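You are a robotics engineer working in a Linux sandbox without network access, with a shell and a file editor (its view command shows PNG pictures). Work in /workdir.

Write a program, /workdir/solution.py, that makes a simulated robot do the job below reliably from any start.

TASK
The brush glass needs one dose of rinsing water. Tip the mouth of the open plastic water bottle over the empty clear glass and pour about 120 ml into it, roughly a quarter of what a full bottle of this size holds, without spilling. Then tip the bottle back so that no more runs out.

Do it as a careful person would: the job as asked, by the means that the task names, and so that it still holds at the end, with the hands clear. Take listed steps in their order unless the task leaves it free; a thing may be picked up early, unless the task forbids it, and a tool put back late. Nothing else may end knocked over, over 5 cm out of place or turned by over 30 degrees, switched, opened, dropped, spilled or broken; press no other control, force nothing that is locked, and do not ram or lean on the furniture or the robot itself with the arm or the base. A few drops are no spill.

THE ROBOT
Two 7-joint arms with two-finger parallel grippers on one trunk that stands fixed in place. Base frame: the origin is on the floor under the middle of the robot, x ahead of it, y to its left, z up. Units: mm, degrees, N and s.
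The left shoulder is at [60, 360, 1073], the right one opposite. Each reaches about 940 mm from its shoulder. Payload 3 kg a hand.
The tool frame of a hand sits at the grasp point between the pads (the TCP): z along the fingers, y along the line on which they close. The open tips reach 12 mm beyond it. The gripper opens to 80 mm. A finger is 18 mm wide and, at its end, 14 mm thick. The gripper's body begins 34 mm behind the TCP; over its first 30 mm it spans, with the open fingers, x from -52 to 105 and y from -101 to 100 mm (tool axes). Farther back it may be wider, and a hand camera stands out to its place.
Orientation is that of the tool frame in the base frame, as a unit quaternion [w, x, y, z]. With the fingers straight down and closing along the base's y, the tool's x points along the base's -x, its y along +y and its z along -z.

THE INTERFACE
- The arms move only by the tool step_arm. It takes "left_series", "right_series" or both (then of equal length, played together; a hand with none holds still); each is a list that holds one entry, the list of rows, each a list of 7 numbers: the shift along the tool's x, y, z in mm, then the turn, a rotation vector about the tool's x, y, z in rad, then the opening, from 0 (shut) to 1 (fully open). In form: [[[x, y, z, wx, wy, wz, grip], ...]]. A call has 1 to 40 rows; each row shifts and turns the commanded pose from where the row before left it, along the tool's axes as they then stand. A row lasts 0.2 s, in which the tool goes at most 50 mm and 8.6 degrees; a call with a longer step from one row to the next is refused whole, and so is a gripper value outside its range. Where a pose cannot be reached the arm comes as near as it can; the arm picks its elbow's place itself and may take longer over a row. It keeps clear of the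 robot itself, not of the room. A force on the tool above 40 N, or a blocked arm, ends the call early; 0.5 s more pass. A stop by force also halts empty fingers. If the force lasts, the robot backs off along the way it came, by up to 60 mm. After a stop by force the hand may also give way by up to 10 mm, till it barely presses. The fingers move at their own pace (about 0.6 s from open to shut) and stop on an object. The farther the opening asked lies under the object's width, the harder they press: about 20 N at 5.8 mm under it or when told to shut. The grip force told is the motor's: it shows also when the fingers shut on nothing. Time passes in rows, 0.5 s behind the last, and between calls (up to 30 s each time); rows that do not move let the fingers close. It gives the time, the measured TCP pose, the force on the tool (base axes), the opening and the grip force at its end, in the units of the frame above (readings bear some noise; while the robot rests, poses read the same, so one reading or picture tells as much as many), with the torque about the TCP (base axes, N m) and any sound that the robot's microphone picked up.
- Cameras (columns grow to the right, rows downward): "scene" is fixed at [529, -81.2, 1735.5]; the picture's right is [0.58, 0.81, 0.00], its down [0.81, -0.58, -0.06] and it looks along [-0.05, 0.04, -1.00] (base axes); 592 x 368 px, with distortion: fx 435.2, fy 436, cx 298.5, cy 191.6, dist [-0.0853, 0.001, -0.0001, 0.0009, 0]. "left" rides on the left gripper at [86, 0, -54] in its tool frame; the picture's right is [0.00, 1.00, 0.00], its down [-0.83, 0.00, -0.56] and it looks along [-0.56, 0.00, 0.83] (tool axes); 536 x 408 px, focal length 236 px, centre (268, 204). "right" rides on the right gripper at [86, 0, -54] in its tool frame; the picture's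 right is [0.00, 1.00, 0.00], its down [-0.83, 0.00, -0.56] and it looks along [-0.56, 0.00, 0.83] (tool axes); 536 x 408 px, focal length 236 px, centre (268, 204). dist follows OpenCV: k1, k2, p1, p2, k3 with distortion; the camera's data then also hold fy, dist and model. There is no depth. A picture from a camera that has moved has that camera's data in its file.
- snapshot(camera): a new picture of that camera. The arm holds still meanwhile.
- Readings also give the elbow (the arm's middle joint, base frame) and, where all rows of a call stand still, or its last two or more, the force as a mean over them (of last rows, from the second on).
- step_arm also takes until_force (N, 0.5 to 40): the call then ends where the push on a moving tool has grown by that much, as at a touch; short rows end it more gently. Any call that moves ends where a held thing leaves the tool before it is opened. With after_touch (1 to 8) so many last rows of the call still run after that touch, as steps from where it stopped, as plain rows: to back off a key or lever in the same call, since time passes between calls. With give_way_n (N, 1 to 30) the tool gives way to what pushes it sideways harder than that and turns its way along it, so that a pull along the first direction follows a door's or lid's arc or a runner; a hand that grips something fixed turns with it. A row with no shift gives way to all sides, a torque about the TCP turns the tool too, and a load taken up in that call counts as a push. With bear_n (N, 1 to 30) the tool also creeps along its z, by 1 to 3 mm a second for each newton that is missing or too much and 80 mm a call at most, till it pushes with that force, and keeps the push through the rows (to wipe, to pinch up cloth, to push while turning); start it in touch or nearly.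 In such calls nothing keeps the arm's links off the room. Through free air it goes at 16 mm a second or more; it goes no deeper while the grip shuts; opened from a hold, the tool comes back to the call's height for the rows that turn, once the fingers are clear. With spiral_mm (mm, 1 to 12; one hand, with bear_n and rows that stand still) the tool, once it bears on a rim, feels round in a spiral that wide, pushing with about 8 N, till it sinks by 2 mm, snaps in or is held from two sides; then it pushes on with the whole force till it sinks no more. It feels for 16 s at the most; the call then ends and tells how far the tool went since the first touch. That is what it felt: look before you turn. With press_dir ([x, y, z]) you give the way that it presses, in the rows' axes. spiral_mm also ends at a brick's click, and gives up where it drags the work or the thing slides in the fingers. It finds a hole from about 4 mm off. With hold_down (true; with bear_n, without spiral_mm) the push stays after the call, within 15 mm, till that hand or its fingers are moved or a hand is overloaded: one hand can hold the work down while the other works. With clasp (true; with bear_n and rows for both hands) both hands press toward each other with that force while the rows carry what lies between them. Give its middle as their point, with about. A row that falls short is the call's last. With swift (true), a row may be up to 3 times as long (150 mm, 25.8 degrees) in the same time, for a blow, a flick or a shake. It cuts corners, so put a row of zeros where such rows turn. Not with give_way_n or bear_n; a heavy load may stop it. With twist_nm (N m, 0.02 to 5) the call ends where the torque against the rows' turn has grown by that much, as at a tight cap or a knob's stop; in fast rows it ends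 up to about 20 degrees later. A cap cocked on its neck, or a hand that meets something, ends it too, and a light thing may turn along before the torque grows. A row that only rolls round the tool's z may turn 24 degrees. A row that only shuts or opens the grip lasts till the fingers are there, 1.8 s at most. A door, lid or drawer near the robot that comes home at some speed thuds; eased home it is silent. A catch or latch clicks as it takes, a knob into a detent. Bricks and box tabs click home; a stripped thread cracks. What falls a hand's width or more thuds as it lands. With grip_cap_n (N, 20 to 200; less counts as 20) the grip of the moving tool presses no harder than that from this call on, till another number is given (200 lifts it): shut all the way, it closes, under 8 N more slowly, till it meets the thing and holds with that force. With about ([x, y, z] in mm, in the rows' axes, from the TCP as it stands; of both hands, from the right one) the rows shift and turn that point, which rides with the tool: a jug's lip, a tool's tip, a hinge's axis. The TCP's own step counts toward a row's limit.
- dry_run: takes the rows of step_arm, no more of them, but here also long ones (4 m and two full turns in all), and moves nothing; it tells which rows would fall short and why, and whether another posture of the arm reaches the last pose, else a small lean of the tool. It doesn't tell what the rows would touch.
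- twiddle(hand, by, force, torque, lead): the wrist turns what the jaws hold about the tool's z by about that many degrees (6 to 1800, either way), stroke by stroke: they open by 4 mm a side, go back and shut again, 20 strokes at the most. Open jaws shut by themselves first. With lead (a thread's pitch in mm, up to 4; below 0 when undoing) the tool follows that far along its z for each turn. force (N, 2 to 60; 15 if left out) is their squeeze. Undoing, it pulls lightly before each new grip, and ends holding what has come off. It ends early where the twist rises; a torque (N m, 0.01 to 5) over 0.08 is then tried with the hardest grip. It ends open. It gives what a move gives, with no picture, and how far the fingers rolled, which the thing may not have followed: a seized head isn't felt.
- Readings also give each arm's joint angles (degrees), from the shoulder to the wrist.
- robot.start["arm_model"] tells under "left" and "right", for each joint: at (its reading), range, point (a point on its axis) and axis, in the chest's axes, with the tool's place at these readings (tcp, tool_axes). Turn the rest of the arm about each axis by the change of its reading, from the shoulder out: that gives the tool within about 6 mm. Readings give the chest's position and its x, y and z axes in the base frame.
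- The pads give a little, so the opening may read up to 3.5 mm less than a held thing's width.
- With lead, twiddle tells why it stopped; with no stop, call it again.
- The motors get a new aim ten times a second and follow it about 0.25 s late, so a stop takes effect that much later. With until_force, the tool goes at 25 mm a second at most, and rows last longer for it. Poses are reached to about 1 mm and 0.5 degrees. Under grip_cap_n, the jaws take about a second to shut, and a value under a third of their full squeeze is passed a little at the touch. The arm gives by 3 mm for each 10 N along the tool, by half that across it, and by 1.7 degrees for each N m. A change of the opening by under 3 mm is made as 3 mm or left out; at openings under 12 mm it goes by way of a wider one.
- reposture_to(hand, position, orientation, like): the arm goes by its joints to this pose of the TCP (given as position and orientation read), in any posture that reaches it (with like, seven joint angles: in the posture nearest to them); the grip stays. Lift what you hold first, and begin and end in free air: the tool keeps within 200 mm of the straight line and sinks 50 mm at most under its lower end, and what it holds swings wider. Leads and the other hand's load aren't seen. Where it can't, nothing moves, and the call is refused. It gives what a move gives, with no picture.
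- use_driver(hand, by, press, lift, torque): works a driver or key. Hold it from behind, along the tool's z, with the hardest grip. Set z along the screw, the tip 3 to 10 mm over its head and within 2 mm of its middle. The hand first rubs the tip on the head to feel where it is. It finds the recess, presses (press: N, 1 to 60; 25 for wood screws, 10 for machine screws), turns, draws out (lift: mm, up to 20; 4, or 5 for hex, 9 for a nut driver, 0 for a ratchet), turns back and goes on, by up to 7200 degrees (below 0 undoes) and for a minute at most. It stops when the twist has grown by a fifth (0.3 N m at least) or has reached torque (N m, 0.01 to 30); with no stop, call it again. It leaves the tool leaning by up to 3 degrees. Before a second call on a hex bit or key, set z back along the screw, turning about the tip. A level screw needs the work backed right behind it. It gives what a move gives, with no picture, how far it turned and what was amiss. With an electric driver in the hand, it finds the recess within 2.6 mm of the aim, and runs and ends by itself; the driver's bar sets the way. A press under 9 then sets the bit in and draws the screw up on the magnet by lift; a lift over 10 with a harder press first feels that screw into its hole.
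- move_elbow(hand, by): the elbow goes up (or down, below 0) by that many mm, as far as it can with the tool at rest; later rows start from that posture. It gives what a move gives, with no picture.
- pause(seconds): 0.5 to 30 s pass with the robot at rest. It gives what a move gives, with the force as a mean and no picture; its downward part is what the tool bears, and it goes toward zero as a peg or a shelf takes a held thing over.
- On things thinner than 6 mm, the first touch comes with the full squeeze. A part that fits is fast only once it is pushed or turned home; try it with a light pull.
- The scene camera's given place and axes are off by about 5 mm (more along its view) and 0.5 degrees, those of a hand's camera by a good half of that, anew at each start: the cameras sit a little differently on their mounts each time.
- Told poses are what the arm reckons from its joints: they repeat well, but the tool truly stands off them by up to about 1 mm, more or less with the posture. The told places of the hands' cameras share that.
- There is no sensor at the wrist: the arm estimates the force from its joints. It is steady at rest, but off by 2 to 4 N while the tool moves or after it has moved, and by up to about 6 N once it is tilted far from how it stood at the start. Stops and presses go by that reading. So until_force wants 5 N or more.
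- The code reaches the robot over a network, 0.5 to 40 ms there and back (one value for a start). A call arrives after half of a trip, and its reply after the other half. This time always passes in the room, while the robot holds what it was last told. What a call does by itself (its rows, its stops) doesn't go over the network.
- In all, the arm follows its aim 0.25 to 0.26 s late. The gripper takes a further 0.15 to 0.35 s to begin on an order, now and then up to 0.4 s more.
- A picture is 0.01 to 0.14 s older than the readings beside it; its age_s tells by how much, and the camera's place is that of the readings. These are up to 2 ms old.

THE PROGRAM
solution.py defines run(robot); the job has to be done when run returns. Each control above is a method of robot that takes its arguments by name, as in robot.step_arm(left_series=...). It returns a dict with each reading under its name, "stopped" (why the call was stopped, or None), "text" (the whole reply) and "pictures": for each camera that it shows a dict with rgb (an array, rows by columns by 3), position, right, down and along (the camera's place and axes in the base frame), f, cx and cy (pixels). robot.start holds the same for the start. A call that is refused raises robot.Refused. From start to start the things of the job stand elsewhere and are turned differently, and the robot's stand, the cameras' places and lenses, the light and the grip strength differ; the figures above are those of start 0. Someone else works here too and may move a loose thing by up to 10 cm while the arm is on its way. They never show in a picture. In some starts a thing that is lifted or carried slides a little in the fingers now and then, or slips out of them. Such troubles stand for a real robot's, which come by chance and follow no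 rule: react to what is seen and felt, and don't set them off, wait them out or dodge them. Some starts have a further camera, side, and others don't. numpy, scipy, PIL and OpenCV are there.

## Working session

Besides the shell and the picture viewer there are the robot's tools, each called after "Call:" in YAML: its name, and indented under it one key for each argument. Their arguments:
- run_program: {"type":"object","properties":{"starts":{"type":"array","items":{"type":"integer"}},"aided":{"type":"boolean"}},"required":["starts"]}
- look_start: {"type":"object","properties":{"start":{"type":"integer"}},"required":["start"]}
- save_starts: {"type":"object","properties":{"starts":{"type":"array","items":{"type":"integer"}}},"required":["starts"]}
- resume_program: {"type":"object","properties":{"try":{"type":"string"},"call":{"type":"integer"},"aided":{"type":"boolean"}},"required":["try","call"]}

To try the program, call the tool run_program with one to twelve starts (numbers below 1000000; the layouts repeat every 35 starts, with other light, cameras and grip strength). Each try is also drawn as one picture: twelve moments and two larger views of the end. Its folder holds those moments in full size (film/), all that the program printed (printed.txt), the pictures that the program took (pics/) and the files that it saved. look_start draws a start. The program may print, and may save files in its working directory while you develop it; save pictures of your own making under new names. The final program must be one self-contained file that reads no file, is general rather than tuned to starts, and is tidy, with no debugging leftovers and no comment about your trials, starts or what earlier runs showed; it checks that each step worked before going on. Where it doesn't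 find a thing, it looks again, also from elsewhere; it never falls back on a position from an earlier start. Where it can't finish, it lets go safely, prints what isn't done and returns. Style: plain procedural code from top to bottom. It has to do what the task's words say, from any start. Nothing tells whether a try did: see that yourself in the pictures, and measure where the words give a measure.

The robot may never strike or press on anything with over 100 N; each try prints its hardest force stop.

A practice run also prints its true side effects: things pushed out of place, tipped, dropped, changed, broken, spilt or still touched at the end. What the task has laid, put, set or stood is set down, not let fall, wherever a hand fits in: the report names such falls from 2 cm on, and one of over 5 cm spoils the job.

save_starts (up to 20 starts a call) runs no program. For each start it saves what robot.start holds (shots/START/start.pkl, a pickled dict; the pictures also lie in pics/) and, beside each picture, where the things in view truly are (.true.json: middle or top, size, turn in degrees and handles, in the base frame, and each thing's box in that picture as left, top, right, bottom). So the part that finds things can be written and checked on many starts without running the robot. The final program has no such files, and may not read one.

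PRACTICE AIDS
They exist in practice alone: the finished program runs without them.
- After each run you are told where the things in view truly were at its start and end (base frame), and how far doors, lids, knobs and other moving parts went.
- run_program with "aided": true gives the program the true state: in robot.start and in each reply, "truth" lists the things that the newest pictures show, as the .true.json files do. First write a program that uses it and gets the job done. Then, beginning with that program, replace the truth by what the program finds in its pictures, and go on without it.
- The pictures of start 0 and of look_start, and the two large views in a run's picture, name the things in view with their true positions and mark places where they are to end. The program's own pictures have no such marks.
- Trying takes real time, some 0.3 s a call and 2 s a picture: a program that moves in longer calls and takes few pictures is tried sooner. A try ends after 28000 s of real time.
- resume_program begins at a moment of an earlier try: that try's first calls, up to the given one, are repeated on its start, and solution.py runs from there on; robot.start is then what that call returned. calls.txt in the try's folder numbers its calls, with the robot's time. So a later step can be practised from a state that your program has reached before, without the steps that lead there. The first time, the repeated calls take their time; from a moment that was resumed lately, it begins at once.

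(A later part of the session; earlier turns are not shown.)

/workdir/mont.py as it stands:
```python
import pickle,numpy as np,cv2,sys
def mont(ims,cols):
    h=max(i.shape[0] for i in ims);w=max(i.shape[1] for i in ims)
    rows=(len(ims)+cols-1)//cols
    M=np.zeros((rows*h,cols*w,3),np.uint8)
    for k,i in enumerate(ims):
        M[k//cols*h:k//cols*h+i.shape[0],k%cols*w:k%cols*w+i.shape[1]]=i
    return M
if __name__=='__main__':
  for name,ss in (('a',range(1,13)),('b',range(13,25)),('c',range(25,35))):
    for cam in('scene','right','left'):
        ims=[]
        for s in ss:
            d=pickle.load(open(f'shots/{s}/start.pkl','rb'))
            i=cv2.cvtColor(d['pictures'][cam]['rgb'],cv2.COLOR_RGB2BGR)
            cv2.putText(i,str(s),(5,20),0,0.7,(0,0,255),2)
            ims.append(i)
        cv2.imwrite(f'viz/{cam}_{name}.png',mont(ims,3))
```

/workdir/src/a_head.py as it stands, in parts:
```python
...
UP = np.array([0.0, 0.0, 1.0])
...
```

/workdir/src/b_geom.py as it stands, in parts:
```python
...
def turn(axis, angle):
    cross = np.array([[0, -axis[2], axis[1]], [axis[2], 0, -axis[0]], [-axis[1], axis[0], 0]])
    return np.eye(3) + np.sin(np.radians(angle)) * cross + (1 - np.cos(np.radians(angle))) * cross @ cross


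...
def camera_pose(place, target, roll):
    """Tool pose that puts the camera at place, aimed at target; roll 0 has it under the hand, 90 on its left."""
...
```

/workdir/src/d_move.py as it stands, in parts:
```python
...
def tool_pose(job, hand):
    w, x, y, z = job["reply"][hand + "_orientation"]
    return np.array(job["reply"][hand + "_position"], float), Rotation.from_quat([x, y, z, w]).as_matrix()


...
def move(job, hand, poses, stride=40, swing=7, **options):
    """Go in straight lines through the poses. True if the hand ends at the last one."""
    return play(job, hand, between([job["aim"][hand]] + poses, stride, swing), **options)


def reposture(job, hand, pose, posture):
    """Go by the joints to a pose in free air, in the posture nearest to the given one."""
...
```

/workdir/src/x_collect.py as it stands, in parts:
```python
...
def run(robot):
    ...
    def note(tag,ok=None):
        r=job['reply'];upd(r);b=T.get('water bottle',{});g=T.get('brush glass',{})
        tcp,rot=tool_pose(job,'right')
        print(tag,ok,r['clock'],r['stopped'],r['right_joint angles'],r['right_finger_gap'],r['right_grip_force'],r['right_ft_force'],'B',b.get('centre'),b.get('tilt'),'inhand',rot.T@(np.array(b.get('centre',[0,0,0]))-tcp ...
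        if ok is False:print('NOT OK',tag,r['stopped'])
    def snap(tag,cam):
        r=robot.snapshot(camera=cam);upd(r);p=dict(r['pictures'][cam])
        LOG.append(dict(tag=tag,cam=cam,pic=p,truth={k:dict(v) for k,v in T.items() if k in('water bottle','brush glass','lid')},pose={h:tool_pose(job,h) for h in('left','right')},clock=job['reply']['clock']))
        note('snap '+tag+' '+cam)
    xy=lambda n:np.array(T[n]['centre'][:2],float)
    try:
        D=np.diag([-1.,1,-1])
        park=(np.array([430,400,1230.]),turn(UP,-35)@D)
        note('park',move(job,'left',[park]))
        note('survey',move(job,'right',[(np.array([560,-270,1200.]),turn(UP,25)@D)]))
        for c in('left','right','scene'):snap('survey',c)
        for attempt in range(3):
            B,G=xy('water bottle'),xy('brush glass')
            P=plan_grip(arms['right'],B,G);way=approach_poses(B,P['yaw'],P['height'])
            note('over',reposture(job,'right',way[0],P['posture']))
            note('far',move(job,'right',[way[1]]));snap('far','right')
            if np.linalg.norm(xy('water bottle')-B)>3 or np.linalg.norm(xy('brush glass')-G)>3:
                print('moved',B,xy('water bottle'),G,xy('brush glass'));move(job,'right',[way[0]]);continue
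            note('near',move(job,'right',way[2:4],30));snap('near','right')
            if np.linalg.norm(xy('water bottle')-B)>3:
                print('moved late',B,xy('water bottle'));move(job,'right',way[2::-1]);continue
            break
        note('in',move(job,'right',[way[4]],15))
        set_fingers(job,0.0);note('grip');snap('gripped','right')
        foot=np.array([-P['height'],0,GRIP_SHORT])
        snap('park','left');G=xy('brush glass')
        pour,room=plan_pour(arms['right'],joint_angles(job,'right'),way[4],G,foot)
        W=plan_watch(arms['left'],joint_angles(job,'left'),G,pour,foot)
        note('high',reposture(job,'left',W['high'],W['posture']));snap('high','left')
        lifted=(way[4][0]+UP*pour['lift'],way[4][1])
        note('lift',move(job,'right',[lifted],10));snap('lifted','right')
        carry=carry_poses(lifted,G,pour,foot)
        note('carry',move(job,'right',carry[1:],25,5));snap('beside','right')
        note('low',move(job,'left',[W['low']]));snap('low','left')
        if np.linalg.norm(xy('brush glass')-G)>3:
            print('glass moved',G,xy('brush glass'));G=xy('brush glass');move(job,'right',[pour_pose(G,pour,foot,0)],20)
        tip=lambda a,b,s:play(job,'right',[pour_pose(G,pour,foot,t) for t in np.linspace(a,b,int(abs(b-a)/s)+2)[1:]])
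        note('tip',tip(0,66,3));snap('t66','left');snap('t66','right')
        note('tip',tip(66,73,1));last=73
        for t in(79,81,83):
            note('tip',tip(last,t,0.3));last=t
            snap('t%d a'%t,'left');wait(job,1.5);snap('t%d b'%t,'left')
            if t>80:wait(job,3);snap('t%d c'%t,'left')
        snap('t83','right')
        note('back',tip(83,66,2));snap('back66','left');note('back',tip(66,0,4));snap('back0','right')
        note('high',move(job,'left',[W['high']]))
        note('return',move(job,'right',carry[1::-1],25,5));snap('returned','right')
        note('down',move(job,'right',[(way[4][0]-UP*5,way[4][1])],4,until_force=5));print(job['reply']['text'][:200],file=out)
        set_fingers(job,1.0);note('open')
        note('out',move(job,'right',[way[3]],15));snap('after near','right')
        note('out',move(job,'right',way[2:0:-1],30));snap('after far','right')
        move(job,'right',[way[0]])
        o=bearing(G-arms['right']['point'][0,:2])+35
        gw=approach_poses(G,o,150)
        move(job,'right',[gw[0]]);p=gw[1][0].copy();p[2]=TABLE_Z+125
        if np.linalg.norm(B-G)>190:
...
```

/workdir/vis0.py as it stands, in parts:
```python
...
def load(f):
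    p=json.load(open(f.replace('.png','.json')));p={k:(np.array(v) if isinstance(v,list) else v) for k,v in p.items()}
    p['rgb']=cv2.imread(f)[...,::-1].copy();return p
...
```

```bash
cd /workdir; grep -v "^snap t" runs/005_start15/log.txt | grep -v "^snap [a-z ]* left" | cut -c1-230 | sed 's/stopped in row.*got//' | sed -n '9,30p'; cat > showlog.py <<'E'
import sys,glob,pickle,cv2,numpy as np
from mont import mont
def logs(pat):
    for f in sorted(glob.glob(f'runs/{pat}/log.pkl')):yield f.split('/')[1],pickle.load(open(f,'rb'))
if __name__=='__main__':
    pat=sys.argv[1];tags=[t.split(':') for t in sys.argv[2].split(',')];cols=int(sys.argv[3]);k=float(sys.argv[4]) if len(sys.argv)>4 else 1
    ims=[]
    for name,L in logs(pat):
        for tag,cam in tags:
            e=[x for x in L if x['tag']==tag and x['cam'][0]==cam]
            i=np.clip(e[-1]['pic']['rgb'][...,::-1]*1.25,0,255).astype(np.uint8) if e else np.zeros((408,536,3),np.uint8)
            i=cv2.resize(i,None,fx=k,fy=k,interpolation=cv2.INTER_AREA)
            cv2.putText(i,name[4:]+' '+tag,(5,15),0,0.5,(0,0,255),1);ims.append(i)
    cv2.imwrite('viz/s.png',mont(ims,cols))
E
python3 showlog.py '005_start[24]' survey:l,survey:r,far:r,near:r,lifted:r,high:l,low:l,'t83 c:l' 4 0.8
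```

```text
snap near right None 13.2 None [-21.2, 38.6, 39.9, 132.7, 121.9, 61.9, -0.1] 79.9 0.1 [4.4, -4.3, -4.3] B [566.0, 18.0, 866.0] 0 inhand [-8.6  0.7 58.8] G [892.0, -422.0, 806.0]
in True 14.6 None [-15.3, 43.0, 40.5, 124.9, 125.5, 57.5, -0.6] 79.9 0.1 [4.4, -5.7, -5.2] B [566.0, 18.0, 866.0] 0 inhand [-7.8  0.6  4.8] G [892.0, -422.0, 806.0]
grip None 16.4 None [-15.3, 43.0, 40.4, 124.8, 125.0, 57.4, -0.1] 60.5 25.9 [5.3, -6.0, -5.0] B [565.0, 19.0, 867.0] 0 inhand [-7.3 -1.2  5. ] G [892.0, -422.0, 806.0]
snap gripped right None 16.4 None [-15.3, 43.0, 40.4, 124.8, 125.0, 57.4, -0.1] 60.5 25.9 [5.3, -6.0, -5.0] B [565.0, 19.0, 867.0] 0 inhand [-7.3 -1.2  5. ] G [892.0, -422.0, 806.0]
high True 20.1 None [-15.3, 43.0, 40.4, 124.8, 125.0, 57.5, -0.2] 60.5 25.7 [5.6, -5.4, -4.4] B [565.0, 18.0, 867.0] 0 inhand [-7.3 -0.7  4.4] G [892.0, -422.0, 806.0]
lift True 22.1 None [-16.4, 39.2, 42.2, 126.4, 126.1, 56.5, 1.9] 60.5 26.1 [4.8, -5.1, -9.3] B [565.0, 18.0, 871.0] 1 inhand [-26.5  -0.5   4.9] G [892.0, -422.0, 806.0]
snap lifted right None 22.1 None [-16.4, 39.2, 42.2, 126.4, 126.1, 56.5, 1.9] 60.5 26.1 [4.8, -5.1, -9.3] B [565.0, 18.0, 871.0] 1 inhand [-26.5  -0.5   4.9] G [892.0, -422.0, 806.0]
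carry True 26.3 None [-29.7, 46.6, 28.2, 102.6, 120.9, 53.6, 16.4] 60.5 26.1 [4.2, -6.4, -8.9] B [800.0, -309.0, 871.0] 1 inhand [-26.9  -0.5   4.6] G [892.0, -422.0, 806.0]
snap beside right None 26.3 None [-29.7, 46.6, 28.2, 102.6, 120.9, 53.6, 16.4] 60.5 26.1 [4.2, -6.4, -8.9] B [800.0, -309.0, 871.0] 1 inhand [-26.9  -0.5   4.6] G [892.0, -422.0, 806.0]
low True 28.1 None [-29.7, 46.6, 28.2, 102.6, 120.8, 53.6, 16.4] 60.5 26.0 [4.2, -6.7, -8.1] B [800.0, -308.0, 872.0] 1 inhand [-26.   -1.1   5.1] G [892.0, -422.0, 806.0]
tip True 33.3 None [-34.7, 55.3, 33.2, 93.9, 112.2, 49.4, 83.9] 60.5 26.7 [3.7, -4.9, -8.6] B [812.0, -323.0, 865.0] 66 inhand [-26.5   0.2   4.7] G [892.0, -422.0, 806.0]
tip True 35.5 None [-35.5, 55.4, 34.2, 94.3, 112.1, 49.2, 90.5] 60.5 26.1 [3.5, -5.9, -8.5] B [810.0, -320.0, 870.0] 73 inhand [-26.5  -0.2   4.9] G [892.0, -422.0, 806.0]
tip True 40.3 None [-36.0, 55.6, 34.9, 94.6, 112.0, 49.0, 96.2] 60.5 25.7 [3.3, -7.3, -9.3] B [808.0, -318.0, 873.0] 79 inhand [-26.9   0.1   4.8] G [892.0, -422.0, 806.0]
tip True 44.3 None [-36.1, 55.6, 35.1, 94.5, 111.9, 48.7, 98.1] 60.5 26.2 [3.4, -6.3, -8.8] B [808.0, -318.0, 874.0] 81 inhand [-27.2   0.2   4.6] G [892.0, -422.0, 806.0]
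tip True 51.9 None [-36.3, 55.6, 35.4, 94.6, 111.8, 48.5, 100.4] 60.5 26.3 [3.4, -6.5, -7.3] B [808.0, -317.0, 875.0] 84 inhand [-27.    0.4   5.2] G [892.0, -422.0, 806.0]
back True 59.9 None [-34.9, 55.5, 33.4, 93.8, 112.2, 49.6, 84.4] 60.5 25.9 [3.2, -6.7, -6.7] B [812.0, -323.0, 865.0] 67 inhand [-26.8   0.4   5.1] G [892.0, -422.0, 806.0]
snap back66 left None 59.9 None [-34.9, 55.5, 33.4, 93.8, 112.2, 49.6, 84.4] 60.5 25.9 [3.2, -6.7, -6.7] B [812.0, -323.0, 865.0] 67 inhand [-26.8   0.4   5.1] G [892.0, -422.0, 806.0]
back True 63.9 None [-29.7, 46.8, 28.3, 102.5, 121.4, 53.6, 16.3] 60.5 25.5 [4.7, -6.4, -6.2] B [801.0, -308.0, 872.0] 1 inhand [-25.9  -0.9   5.2] G [892.0, -422.0, 806.0]
snap back0 right None 63.9 None [-29.7, 46.8, 28.3, 102.5, 121.4, 53.6, 16.3] 60.5 25.5 [4.7, -6.4, -6.2] B [801.0, -308.0, 872.0] 1 inhand [-25.9  -0.9   5.2] G [892.0, -422.0, 806.0]
high True 65.5 None [-29.7, 46.6, 28.3, 102.6, 121.4, 53.5, 16.0] 60.5 25.8 [4.5, -6.1, -6.2] B [801.0, -309.0, 872.0] 1 inhand [-26.1  -0.6   4.9] G [892.0, -422.0, 806.0]
return True 69.8 None [-16.4, 38.8, 42.1, 126.5, 126.0, 56.9, 2.3] 60.5 25.5 [4.1, -5.2, -8.4] B [564.0, 19.0, 874.0] 1 inhand [-26.2  -1.5   5.4] G [892.0, -422.0, 806.0]
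snap returned right None 69.8 None [-16.4, 38.8, 42.1, 126.5, 126.0, 56.9, 2.3] 60.5 25.5 [4.1, -5.2, -8.4] B [564.0, 19.0, 874.0] 1 inhand [-26.2  -1.5   5.4] G [892.0, -422.0, 806.0]
```

View /workdir/viz/s.png

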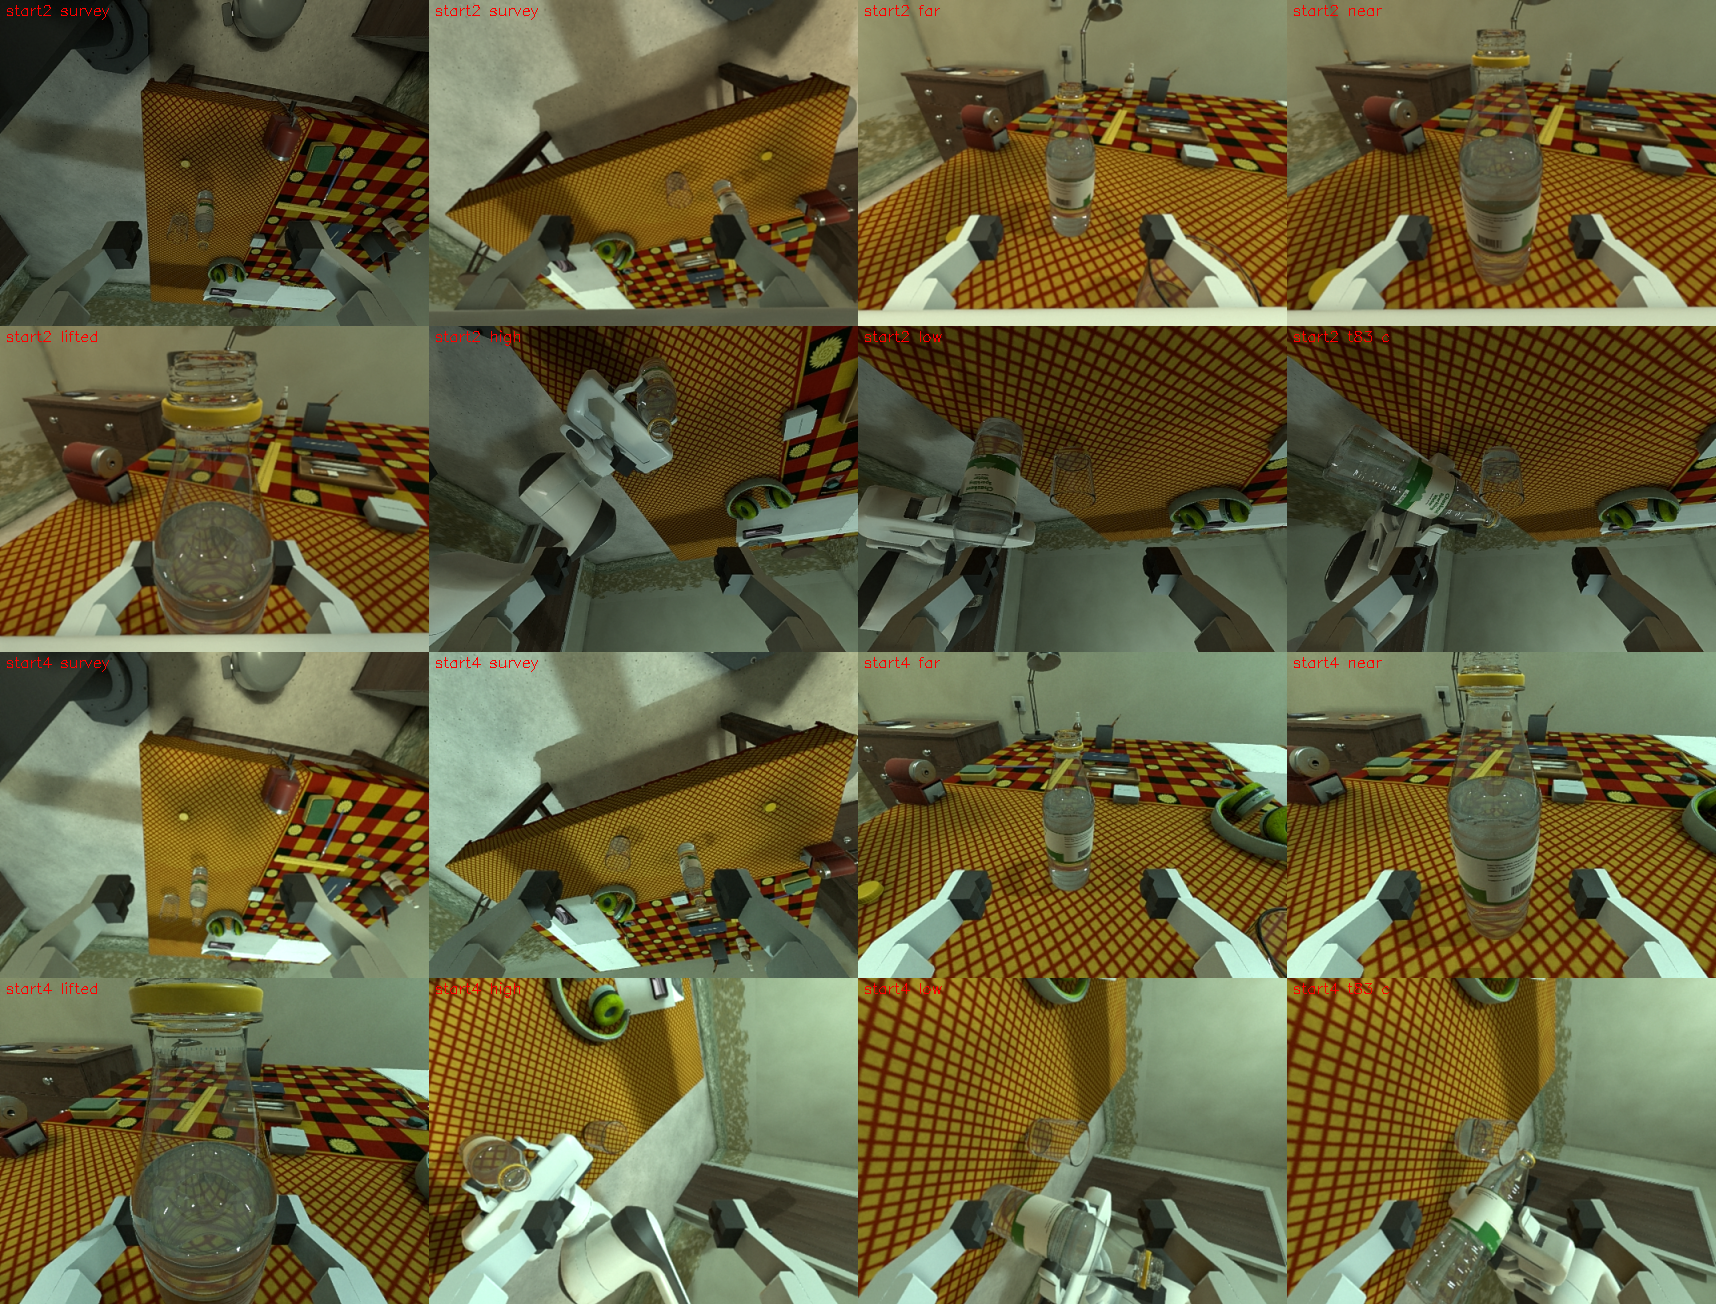

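```bash
cd /workdir; cat > t_mount.py <<'E'
from t_plan import *
np.set_printoptions(suppress=True,precision=2,linewidth=170)
for s in range(35):
    d=pickle.load(open(f'shots/{s}/start.pkl','rb'));o=''
    for h in('left','right'):
        w,x,y,z=d[h+'_orientation'];R=Rotation.from_quat([x,y,z,w]).as_matrix();p=d['pictures'][h]
        o+=' %s %s f%s %s %s|'%(np.round(R.T@(p['position']-d[h+'_position'])),R.T@p['along'],p['f'],p['rgb'].shape[:2],p.get('dist',''))
    print(s,o)
E
python3 t_mount.py | awk 'NR<=14 || 1' | cut -c1-150
```

```text
0  [ 86.   0. -54.] [-0.56  0.    0.83] f235.6 (408, 536) | [ 86.  -0. -54.] [-0.56  0.    0.83] f235.6 (408, 536) |
1  [ 87.  -0. -54.] [-0.56 -0.    0.83] f235.6 (408, 536) | [ 86.  -0. -54.] [-0.56 -0.    0.83] f235.6 (408, 536) |
2  [ 86.  -0. -54.] [-0.56  0.    0.83] f235.6 (408, 536) | [ 86.  -0. -54.] [-0.56  0.    0.83] f235.6 (408, 536) |
3  [ 86.   0. -54.] [-0.56  0.    0.83] f235.6 (408, 536) | [ 86.  -0. -54.] [-0.56  0.    0.83] f235.6 (408, 536) |
4  [ 87.  -0. -54.] [-0.56 -0.    0.83] f235.6 (408, 536) | [ 86.  -0. -54.] [-0.56  0.    0.83] f235.6 (408, 536) |
5  [ 86.  -0. -54.] [-0.56  0.    0.83] f235.6 (408, 536) | [ 86.  -0. -54.] [-0.56  0.    0.83] f235.6 (408, 536) |
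6  [ 87.   0. -54.] [-0.56  0.    0.83] f235.6 (408, 536) | [ 87.  -0. -54.] [-0.56  0.    0.83] f235.6 (408, 536) |
7  [ 86.   0. -54.] [-0.56 -0.    0.83] f235.6 (408, 536) | [ 86.  -0. -54.] [-0.56  0.    0.83] f235.6 (408, 536) |
8  [ 86.   0. -54.] [-0.56  0.    0.83] f235.6 (408, 536) | [ 86.   0. -54.] [-0.56  0.    0.83] f235.6 (408, 536) |
9  [ 86.  -0. -54.] [-0.56  0.    0.83] f235.6 (408, 536) | [ 86.  -0. -54.] [-0.56 -0.    0.83] f235.6 (408, 536) |
10  [ 86.   0. -54.] [-0.56  0.    0.83] f235.6 (408, 536) | [ 87.   0. -54.] [-0.56  0.    0.83] f235.6 (408, 536) |
11  [ 86.  -0. -54.] [-0.56  0.    0.83] f235.6 (408, 536) | [ 86.  -0. -54.] [-0.56  0.    0.83] f235.6 (408, 536) |
12  [ 86.  -0. -54.] [-0.56  0.    0.83] f235.6 (408, 536) | [ 86.  -0. -54.] [-0.56  0.    0.83] f235.6 (408, 536) |
13  [ 86.   0. -54.] [-0.56 -0.    0.83] f235.6 (408, 536) | [ 87.   0. -54.] [-0.56  0.    0.83] f235.6 (408, 536) |
14  [ 86.  -0. -54.] [-0.56  0.    0.83] f235.6 (408, 536) | [ 86.  -0. -54.] [-0.56  0.    0.83] f235.6 (408, 536) |
15  [ 86.   0. -54.] [-0.56 -0.    0.83] f235.6 (408, 536) | [ 86.   0. -54.] [-0.56 -0.    0.83] f235.6 (408, 536) |
16  [ 86.   0. -54.] [-0.56  0.    0.83] f235.6 (408, 536) | [ 87.  -0. -54.] [-0.56 -0.    0.83] f235.6 (408, 536) |
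17  [ 86.  -1. -54.] [-0.56  0.    0.83] f235.6 (408, 536) | [ 86.   0. -54.] [-0.56  0.    0.83] f235.6 (408, 536) |
18  [ 86.  -0. -54.] [-0.56  0.    0.83] f235.6 (408, 536) | [ 86.  -0. -54.] [-0.56 -0.    0.83] f235.6 (408, 536) |
19  [ 86.   0. -54.] [-0.56  0.    0.83] f235.6 (408, 536) | [ 86.  -0. -54.] [-0.56  0.    0.83] f235.6 (408, 536) |
20  [ 86.   0. -54.] [-0.56  0.    0.83] f235.6 (408, 536) | [ 86.   0. -54.] [-0.56 -0.    0.83] f235.6 (408, 536) |
21  [ 86.  -0. -54.] [-0.56  0.    0.83] f235.6 (408, 536) | [ 86.  -0. -54.] [-0.56  0.    0.83] f235.6 (408, 536) |
22  [ 86.  -0. -54.] [-0.56 -0.    0.83] f235.6 (408, 536) | [ 86.  -0. -54.] [-0.56  0.    0.83] f235.6 (408, 536) |
23  [ 86.  -0. -54.] [-0.56  0.    0.83] f235.6 (408, 536) | [ 86.   0. -54.] [-0.56 -0.    0.83] f235.6 (408, 536) |
24  [ 86.  -0. -54.] [-0.56 -0.    0.83] f235.6 (408, 536) | [ 86.   0. -54.] [-0.56 -0.    0.83] f235.6 (408, 536) |
25  [ 87.  -0. -54.] [-0.56 -0.    0.83] f235.6 (408, 536) | [ 86.  -0. -54.] [-0.56 -0.    0.83] f235.6 (408, 536) |
26  [ 86.  -0. -54.] [-0.56 -0.    0.83] f235.6 (408, 536) | [ 86.   1. -54.] [-0.56  0.    0.83] f235.6 (408, 536) |
27  [ 86.   0. -54.] [-0.56 -0.    0.83] f235.6 (408, 536) | [ 86.  -0. -54.] [-0.56 -0.    0.83] f235.6 (408, 536) |
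28  [ 85.   0. -52.] [-0.56  0.    0.83] f235.6 (408, 536) | [ 86.  -0. -54.] [-0.56  0.    0.83] f235.6 (408, 536) |
29  [ 86.   0. -54.] [-0.56 -0.    0.83] f235.6 (408, 536) | [ 87.   0. -54.] [-0.56 -0.    0.83] f235.6 (408, 536) |
30  [ 86.  -0. -54.] [-0.56 -0.    0.83] f235.6 (408, 536) | [ 86.   1. -54.] [-0.56 -0.    0.83] f235.6 (408, 536) |
31  [ 86.   0. -54.] [-0.56 -0.    0.83] f235.6 (408, 536) | [ 86.  -0. -54.] [-0.56 -0.    0.83] f235.6 (408, 536) |
32  [ 86.  -0. -54.] [-0.56 -0.    0.83] f235.6 (408, 536) | [ 86.   0. -54.] [-0.56 -0.    0.83] f235.6 (408, 536) |
33  [ 86.   0. -54.] [-0.56  0.    0.83] f235.6 (408, 536) | [ 86.  -0. -54.] [-0.56  0.    0.83] f235.6 (408, 536) |
34  [ 86.  -0. -54.] [-0.56  0.    0.83] f235.6 (408, 536) | [ 86.  -0. -54.] [-0.56  0.    0.83] f235.6 (408, 536) |
```

```bash
cd /workdir; for s in 0 2 4; do grep -E "^(snap (far|near|gripped|lifted|beside|back0|returned|after near) right|down)" runs/005_start$s/log.txt | sed 's/stopped in row.*got//; s/\[[^]]*\]//' | cut -c1-170; done; python3 showlog.py '005_start*' gripped:r,lifted:r,back0:r,'after near:r' 4 0.8
```

```text
snap far right None 8.4 None  79.9 0.0 [2.0, 0.4, 0.2] B [510.0, -37.0, 866.0] 0 inhand [-58.9   0.7 143.7] G [683.0, -100.0, 806.0]
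snap near right None 9.9 None  79.9 0.0 [0.7, -0.5, 0.2] B [510.0, -37.0, 866.0] 0 inhand [-8.2  0.5 58.9] G [683.0, -100.0, 806.0]
snap gripped right None 13.1 None  61.2 20.1 [1.7, 0.5, -0.4] B [510.0, -37.0, 866.0] 0 inhand [-7.8 -0.   4. ] G [683.0, -100.0, 806.0]
snap lifted right None 16.2 None  61.0 19.9 [-0.1, 1.6, -4.6] B [510.0, -37.0, 890.0] 0 inhand [-7.4 -0.4  4.2] G [683.0, -100.0, 806.0]
snap beside right None 18.0 None  61.0 19.9 [0.5, 1.2, -3.0] B [550.0, -42.0, 890.0] 0 inhand [-7.5  0.1  4. ] G [683.0, -100.0, 806.0]
snap back0 right None 55.0 None  61.0 19.8 [-0.8, 1.1, 0.6] B [550.0, -42.0, 891.0] 0 inhand [-7.  -0.5  3.7] G [683.0, -100.0, 806.0]
snap returned right None 58.3 None  61.0 19.3 [0.7, 0.2, -3.6] B [510.0, -38.0, 890.0] 0 inhand [-7.6 -0.4  3.4] G [683.0, -100.0, 806.0]
down False 60.6   61.0 19.8 [2.1, -1.4, -1.2] B [510.0, -37.0, 867.0] 0 inhand [-6.9  0.2  3.6] G [683.0, -100.0, 806.0]
snap after near right None 63.2 None  79.9 0.1 [2.8, 2.4, -0.4] B [510.0, -37.0, 866.0] 0 inhand [-7.9  0.1 59.6] G [683.0, -100.0, 806.0]
snap far right None 8.4 None  80.0 0.1 [-0.6, -1.6, -0.7] B [758.0, 129.0, 866.0] 0 inhand [-59.7   0.2 144.1] G [799.0, -32.0, 806.0]
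snap near right None 9.9 None  80.0 0.1 [-2.1, 0.0, -0.3] B [758.0, 129.0, 866.0] 0 inhand [-17.1   0.1  59.5] G [799.0, -32.0, 806.0]
snap gripped right None 13.1 None  59.2 27.2 [-1.6, -1.5, -1.6] B [758.0, 129.0, 867.0] 0 inhand [-15.6  -0.2   4.2] G [799.0, -32.0, 806.0]
snap lifted right None 16.8 None  59.2 26.3 [-0.1, -2.0, -4.9] B [758.0, 129.0, 890.0] 0 inhand [-15.7   0.1   4.2] G [799.0, -32.0, 806.0]
snap beside right None 18.7 None  59.2 27.5 [-1.8, 0.4, -5.6] B [671.0, 20.0, 890.0] 0 inhand [-16.3  -0.5   3.8] G [799.0, -32.0, 806.0]
snap back0 right None 56.0 None  59.2 27.0 [-1.5, -0.7, -5.1] B [672.0, 20.0, 891.0] 0 inhand [-15.5   0.1   4.1] G [799.0, -32.0, 806.0]
snap returned right None 59.8 None  59.2 26.8 [-1.4, -0.4, -4.4] B [757.0, 129.0, 890.0] 0 inhand [-16.4  -0.5   4.2] G [799.0, -32.0, 806.0]
down False 62.1   59.0 26.4 [-1.9, -0.4, -2.1] B [758.0, 129.0, 867.0] 0 inhand [-15.8  -0.2   4. ] G [799.0, -32.0, 806.0]
snap after near right None 64.8 None  80.0 0.0 [-2.6, -0.1, -1.5] B [757.0, 129.0, 866.0] 0 inhand [-15.6   0.3  59.1] G [799.0, -32.0, 806.0]
snap far right None 8.4 None  80.1 0.0 [-2.8, 0.8, 0.8] B [854.0, 38.0, 866.0] 0 inhand [-60.3  -0.5 143.4] G [926.0, -185.0, 806.0]
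snap near right None 10.0 None  80.1 0.1 [-2.9, 1.3, 1.4] B [854.0, 38.0, 866.0] 0 inhand [-8.6  0.  58.6] G [926.0, -185.0, 806.0]
snap gripped right None 13.4 None  60.3 24.6 [-3.9, 1.1, 1.5] B [854.0, 38.0, 866.0] 0 inhand [-8.5  0.5  3.9] G [926.0, -185.0, 806.0]
snap lifted right None 18.3 None  60.3 24.6 [-2.4, 0.6, -2.9] B [855.0, 38.0, 890.0] 0 inhand [-8.   0.4  4.6] G [926.0, -185.0, 806.0]
snap beside right None 20.3 None  59.5 23.5 [-3.0, 1.4, -3.2] B [819.0, -88.0, 889.0] 0 inhand [-8.8  0.7  4.1] G [926.0, -185.0, 806.0]
snap back0 right None 57.5 None  59.5 22.8 [-2.6, 1.2, -1.3] B [819.0, -89.0, 889.0] 0 inhand [-9.6  1.   3.4] G [926.0, -185.0, 806.0]
snap returned right None 61.0 None  59.5 23.3 [-3.4, 0.9, -2.1] B [855.0, 38.0, 889.0] 0 inhand [-9.6  0.9  4.3] G [926.0, -185.0, 806.0]
down False 63.2   59.5 23.4 [-3.3, 2.7, 0.2] B [854.0, 38.0, 867.0] 0 inhand [-8.4  0.1  3.7] G [926.0, -185.0, 806.0]
snap after near right None 65.7 None  79.6 0.1 [-2.5, 2.6, 1.3] B [854.0, 38.0, 866.0] 0 inhand [-8.6 -0.1 58.9] G [926.0, -185.0, 806.0]
```

View /workdir/viz/s.png

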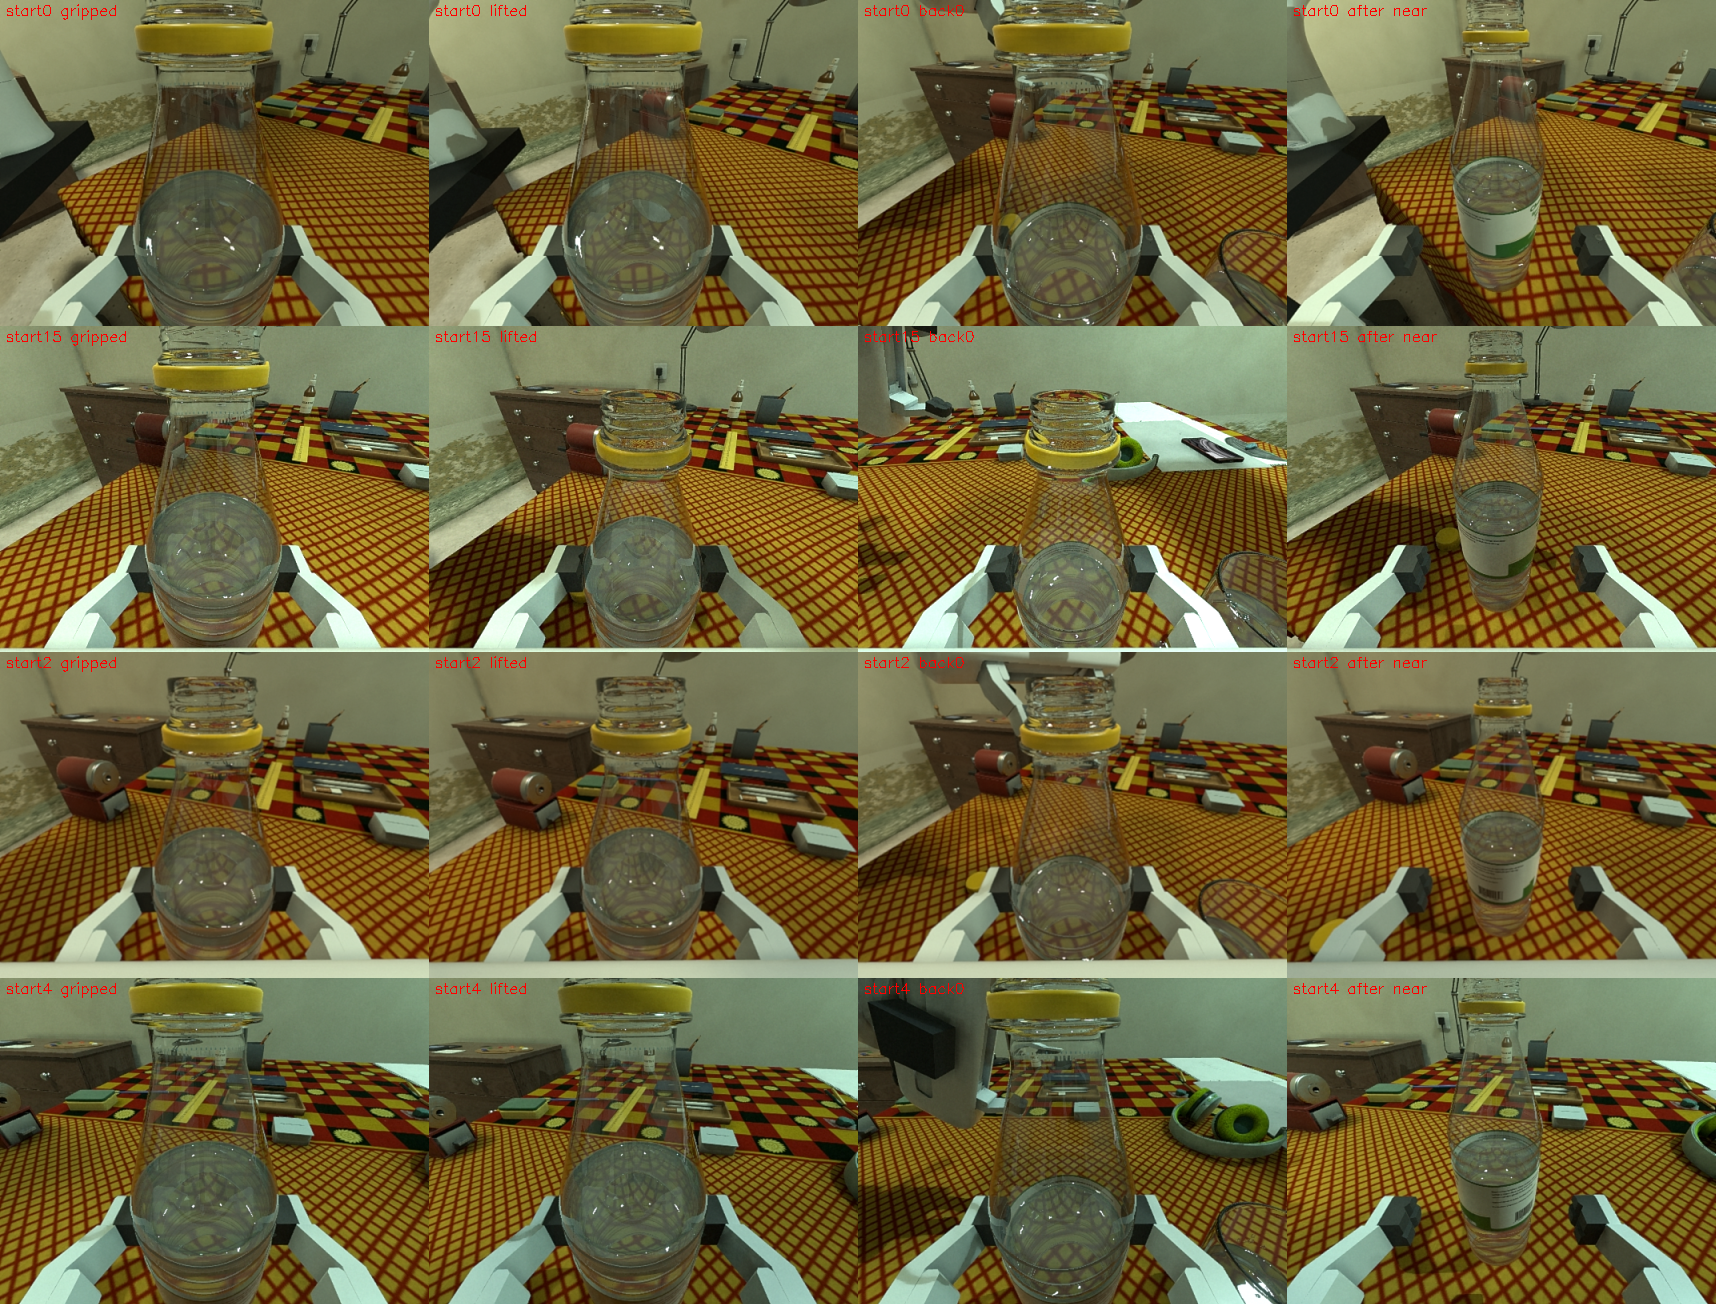

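```bash
cd /workdir; python3 - <<'E'
s=open('src/x_collect.py').read()
s=s.replace("park=(np.array([430,400,1230.]),turn(UP,-35)@D)","park=camera_pose(np.array([450,360,1270.]),np.array([720,20,760.]),0)")
s=s.replace("[(np.array([560,-270,1200.]),turn(UP,25)@D)]","[camera_pose(np.array([500,-260,1230.]),np.array([720,-20,760.]),0)]")
s=s.replace("note('over',reposture(job,'right',way[0],P['posture']))","note('over',reposture(job,'right',way[0],P['posture']));snap('over','right')\n            if np.linalg.norm(xy('water bottle')-B)>3:\n                print('moved early',B,xy('water bottle'));continue")
s=s.replace("snap('lifted','right')","""snap('lifted','right')
        def regauge():
            tcp,rot=tool_pose(job,'right');f=rot.T@(np.array(T['water bottle']['centre'])-tcp)[...]-[106,0,0]
            if abs(f[0]-foot[0])>3:print('slid',job['reply']['clock'],foot,f,job['reply']['right_finger_gap']);foot[0]=f[0]
        regauge();lifted=(way[4][0]+UP*(pour['lift']-foot[0]-P['height']),way[4][1]);move(job,'right',[lifted],10)""")
s=s.replace("snap('beside','right')","snap('beside','right');regauge();snap('high2','left')")
s=s.replace("snap('t66','right')","snap('t66','right');regauge()").replace("snap('t83','right')","snap('t83','right');regauge()").replace("snap('returned','right')","snap('returned','right');regauge()")
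s=s.replace("note('down',move(","note('down',not move(")
open('src/x_collect.py','w').write(s)
E
cat src/a_head.py src/b_geom.py src/d_move.py src/x_collect.py > solution.py
```

```text
(no output)
```

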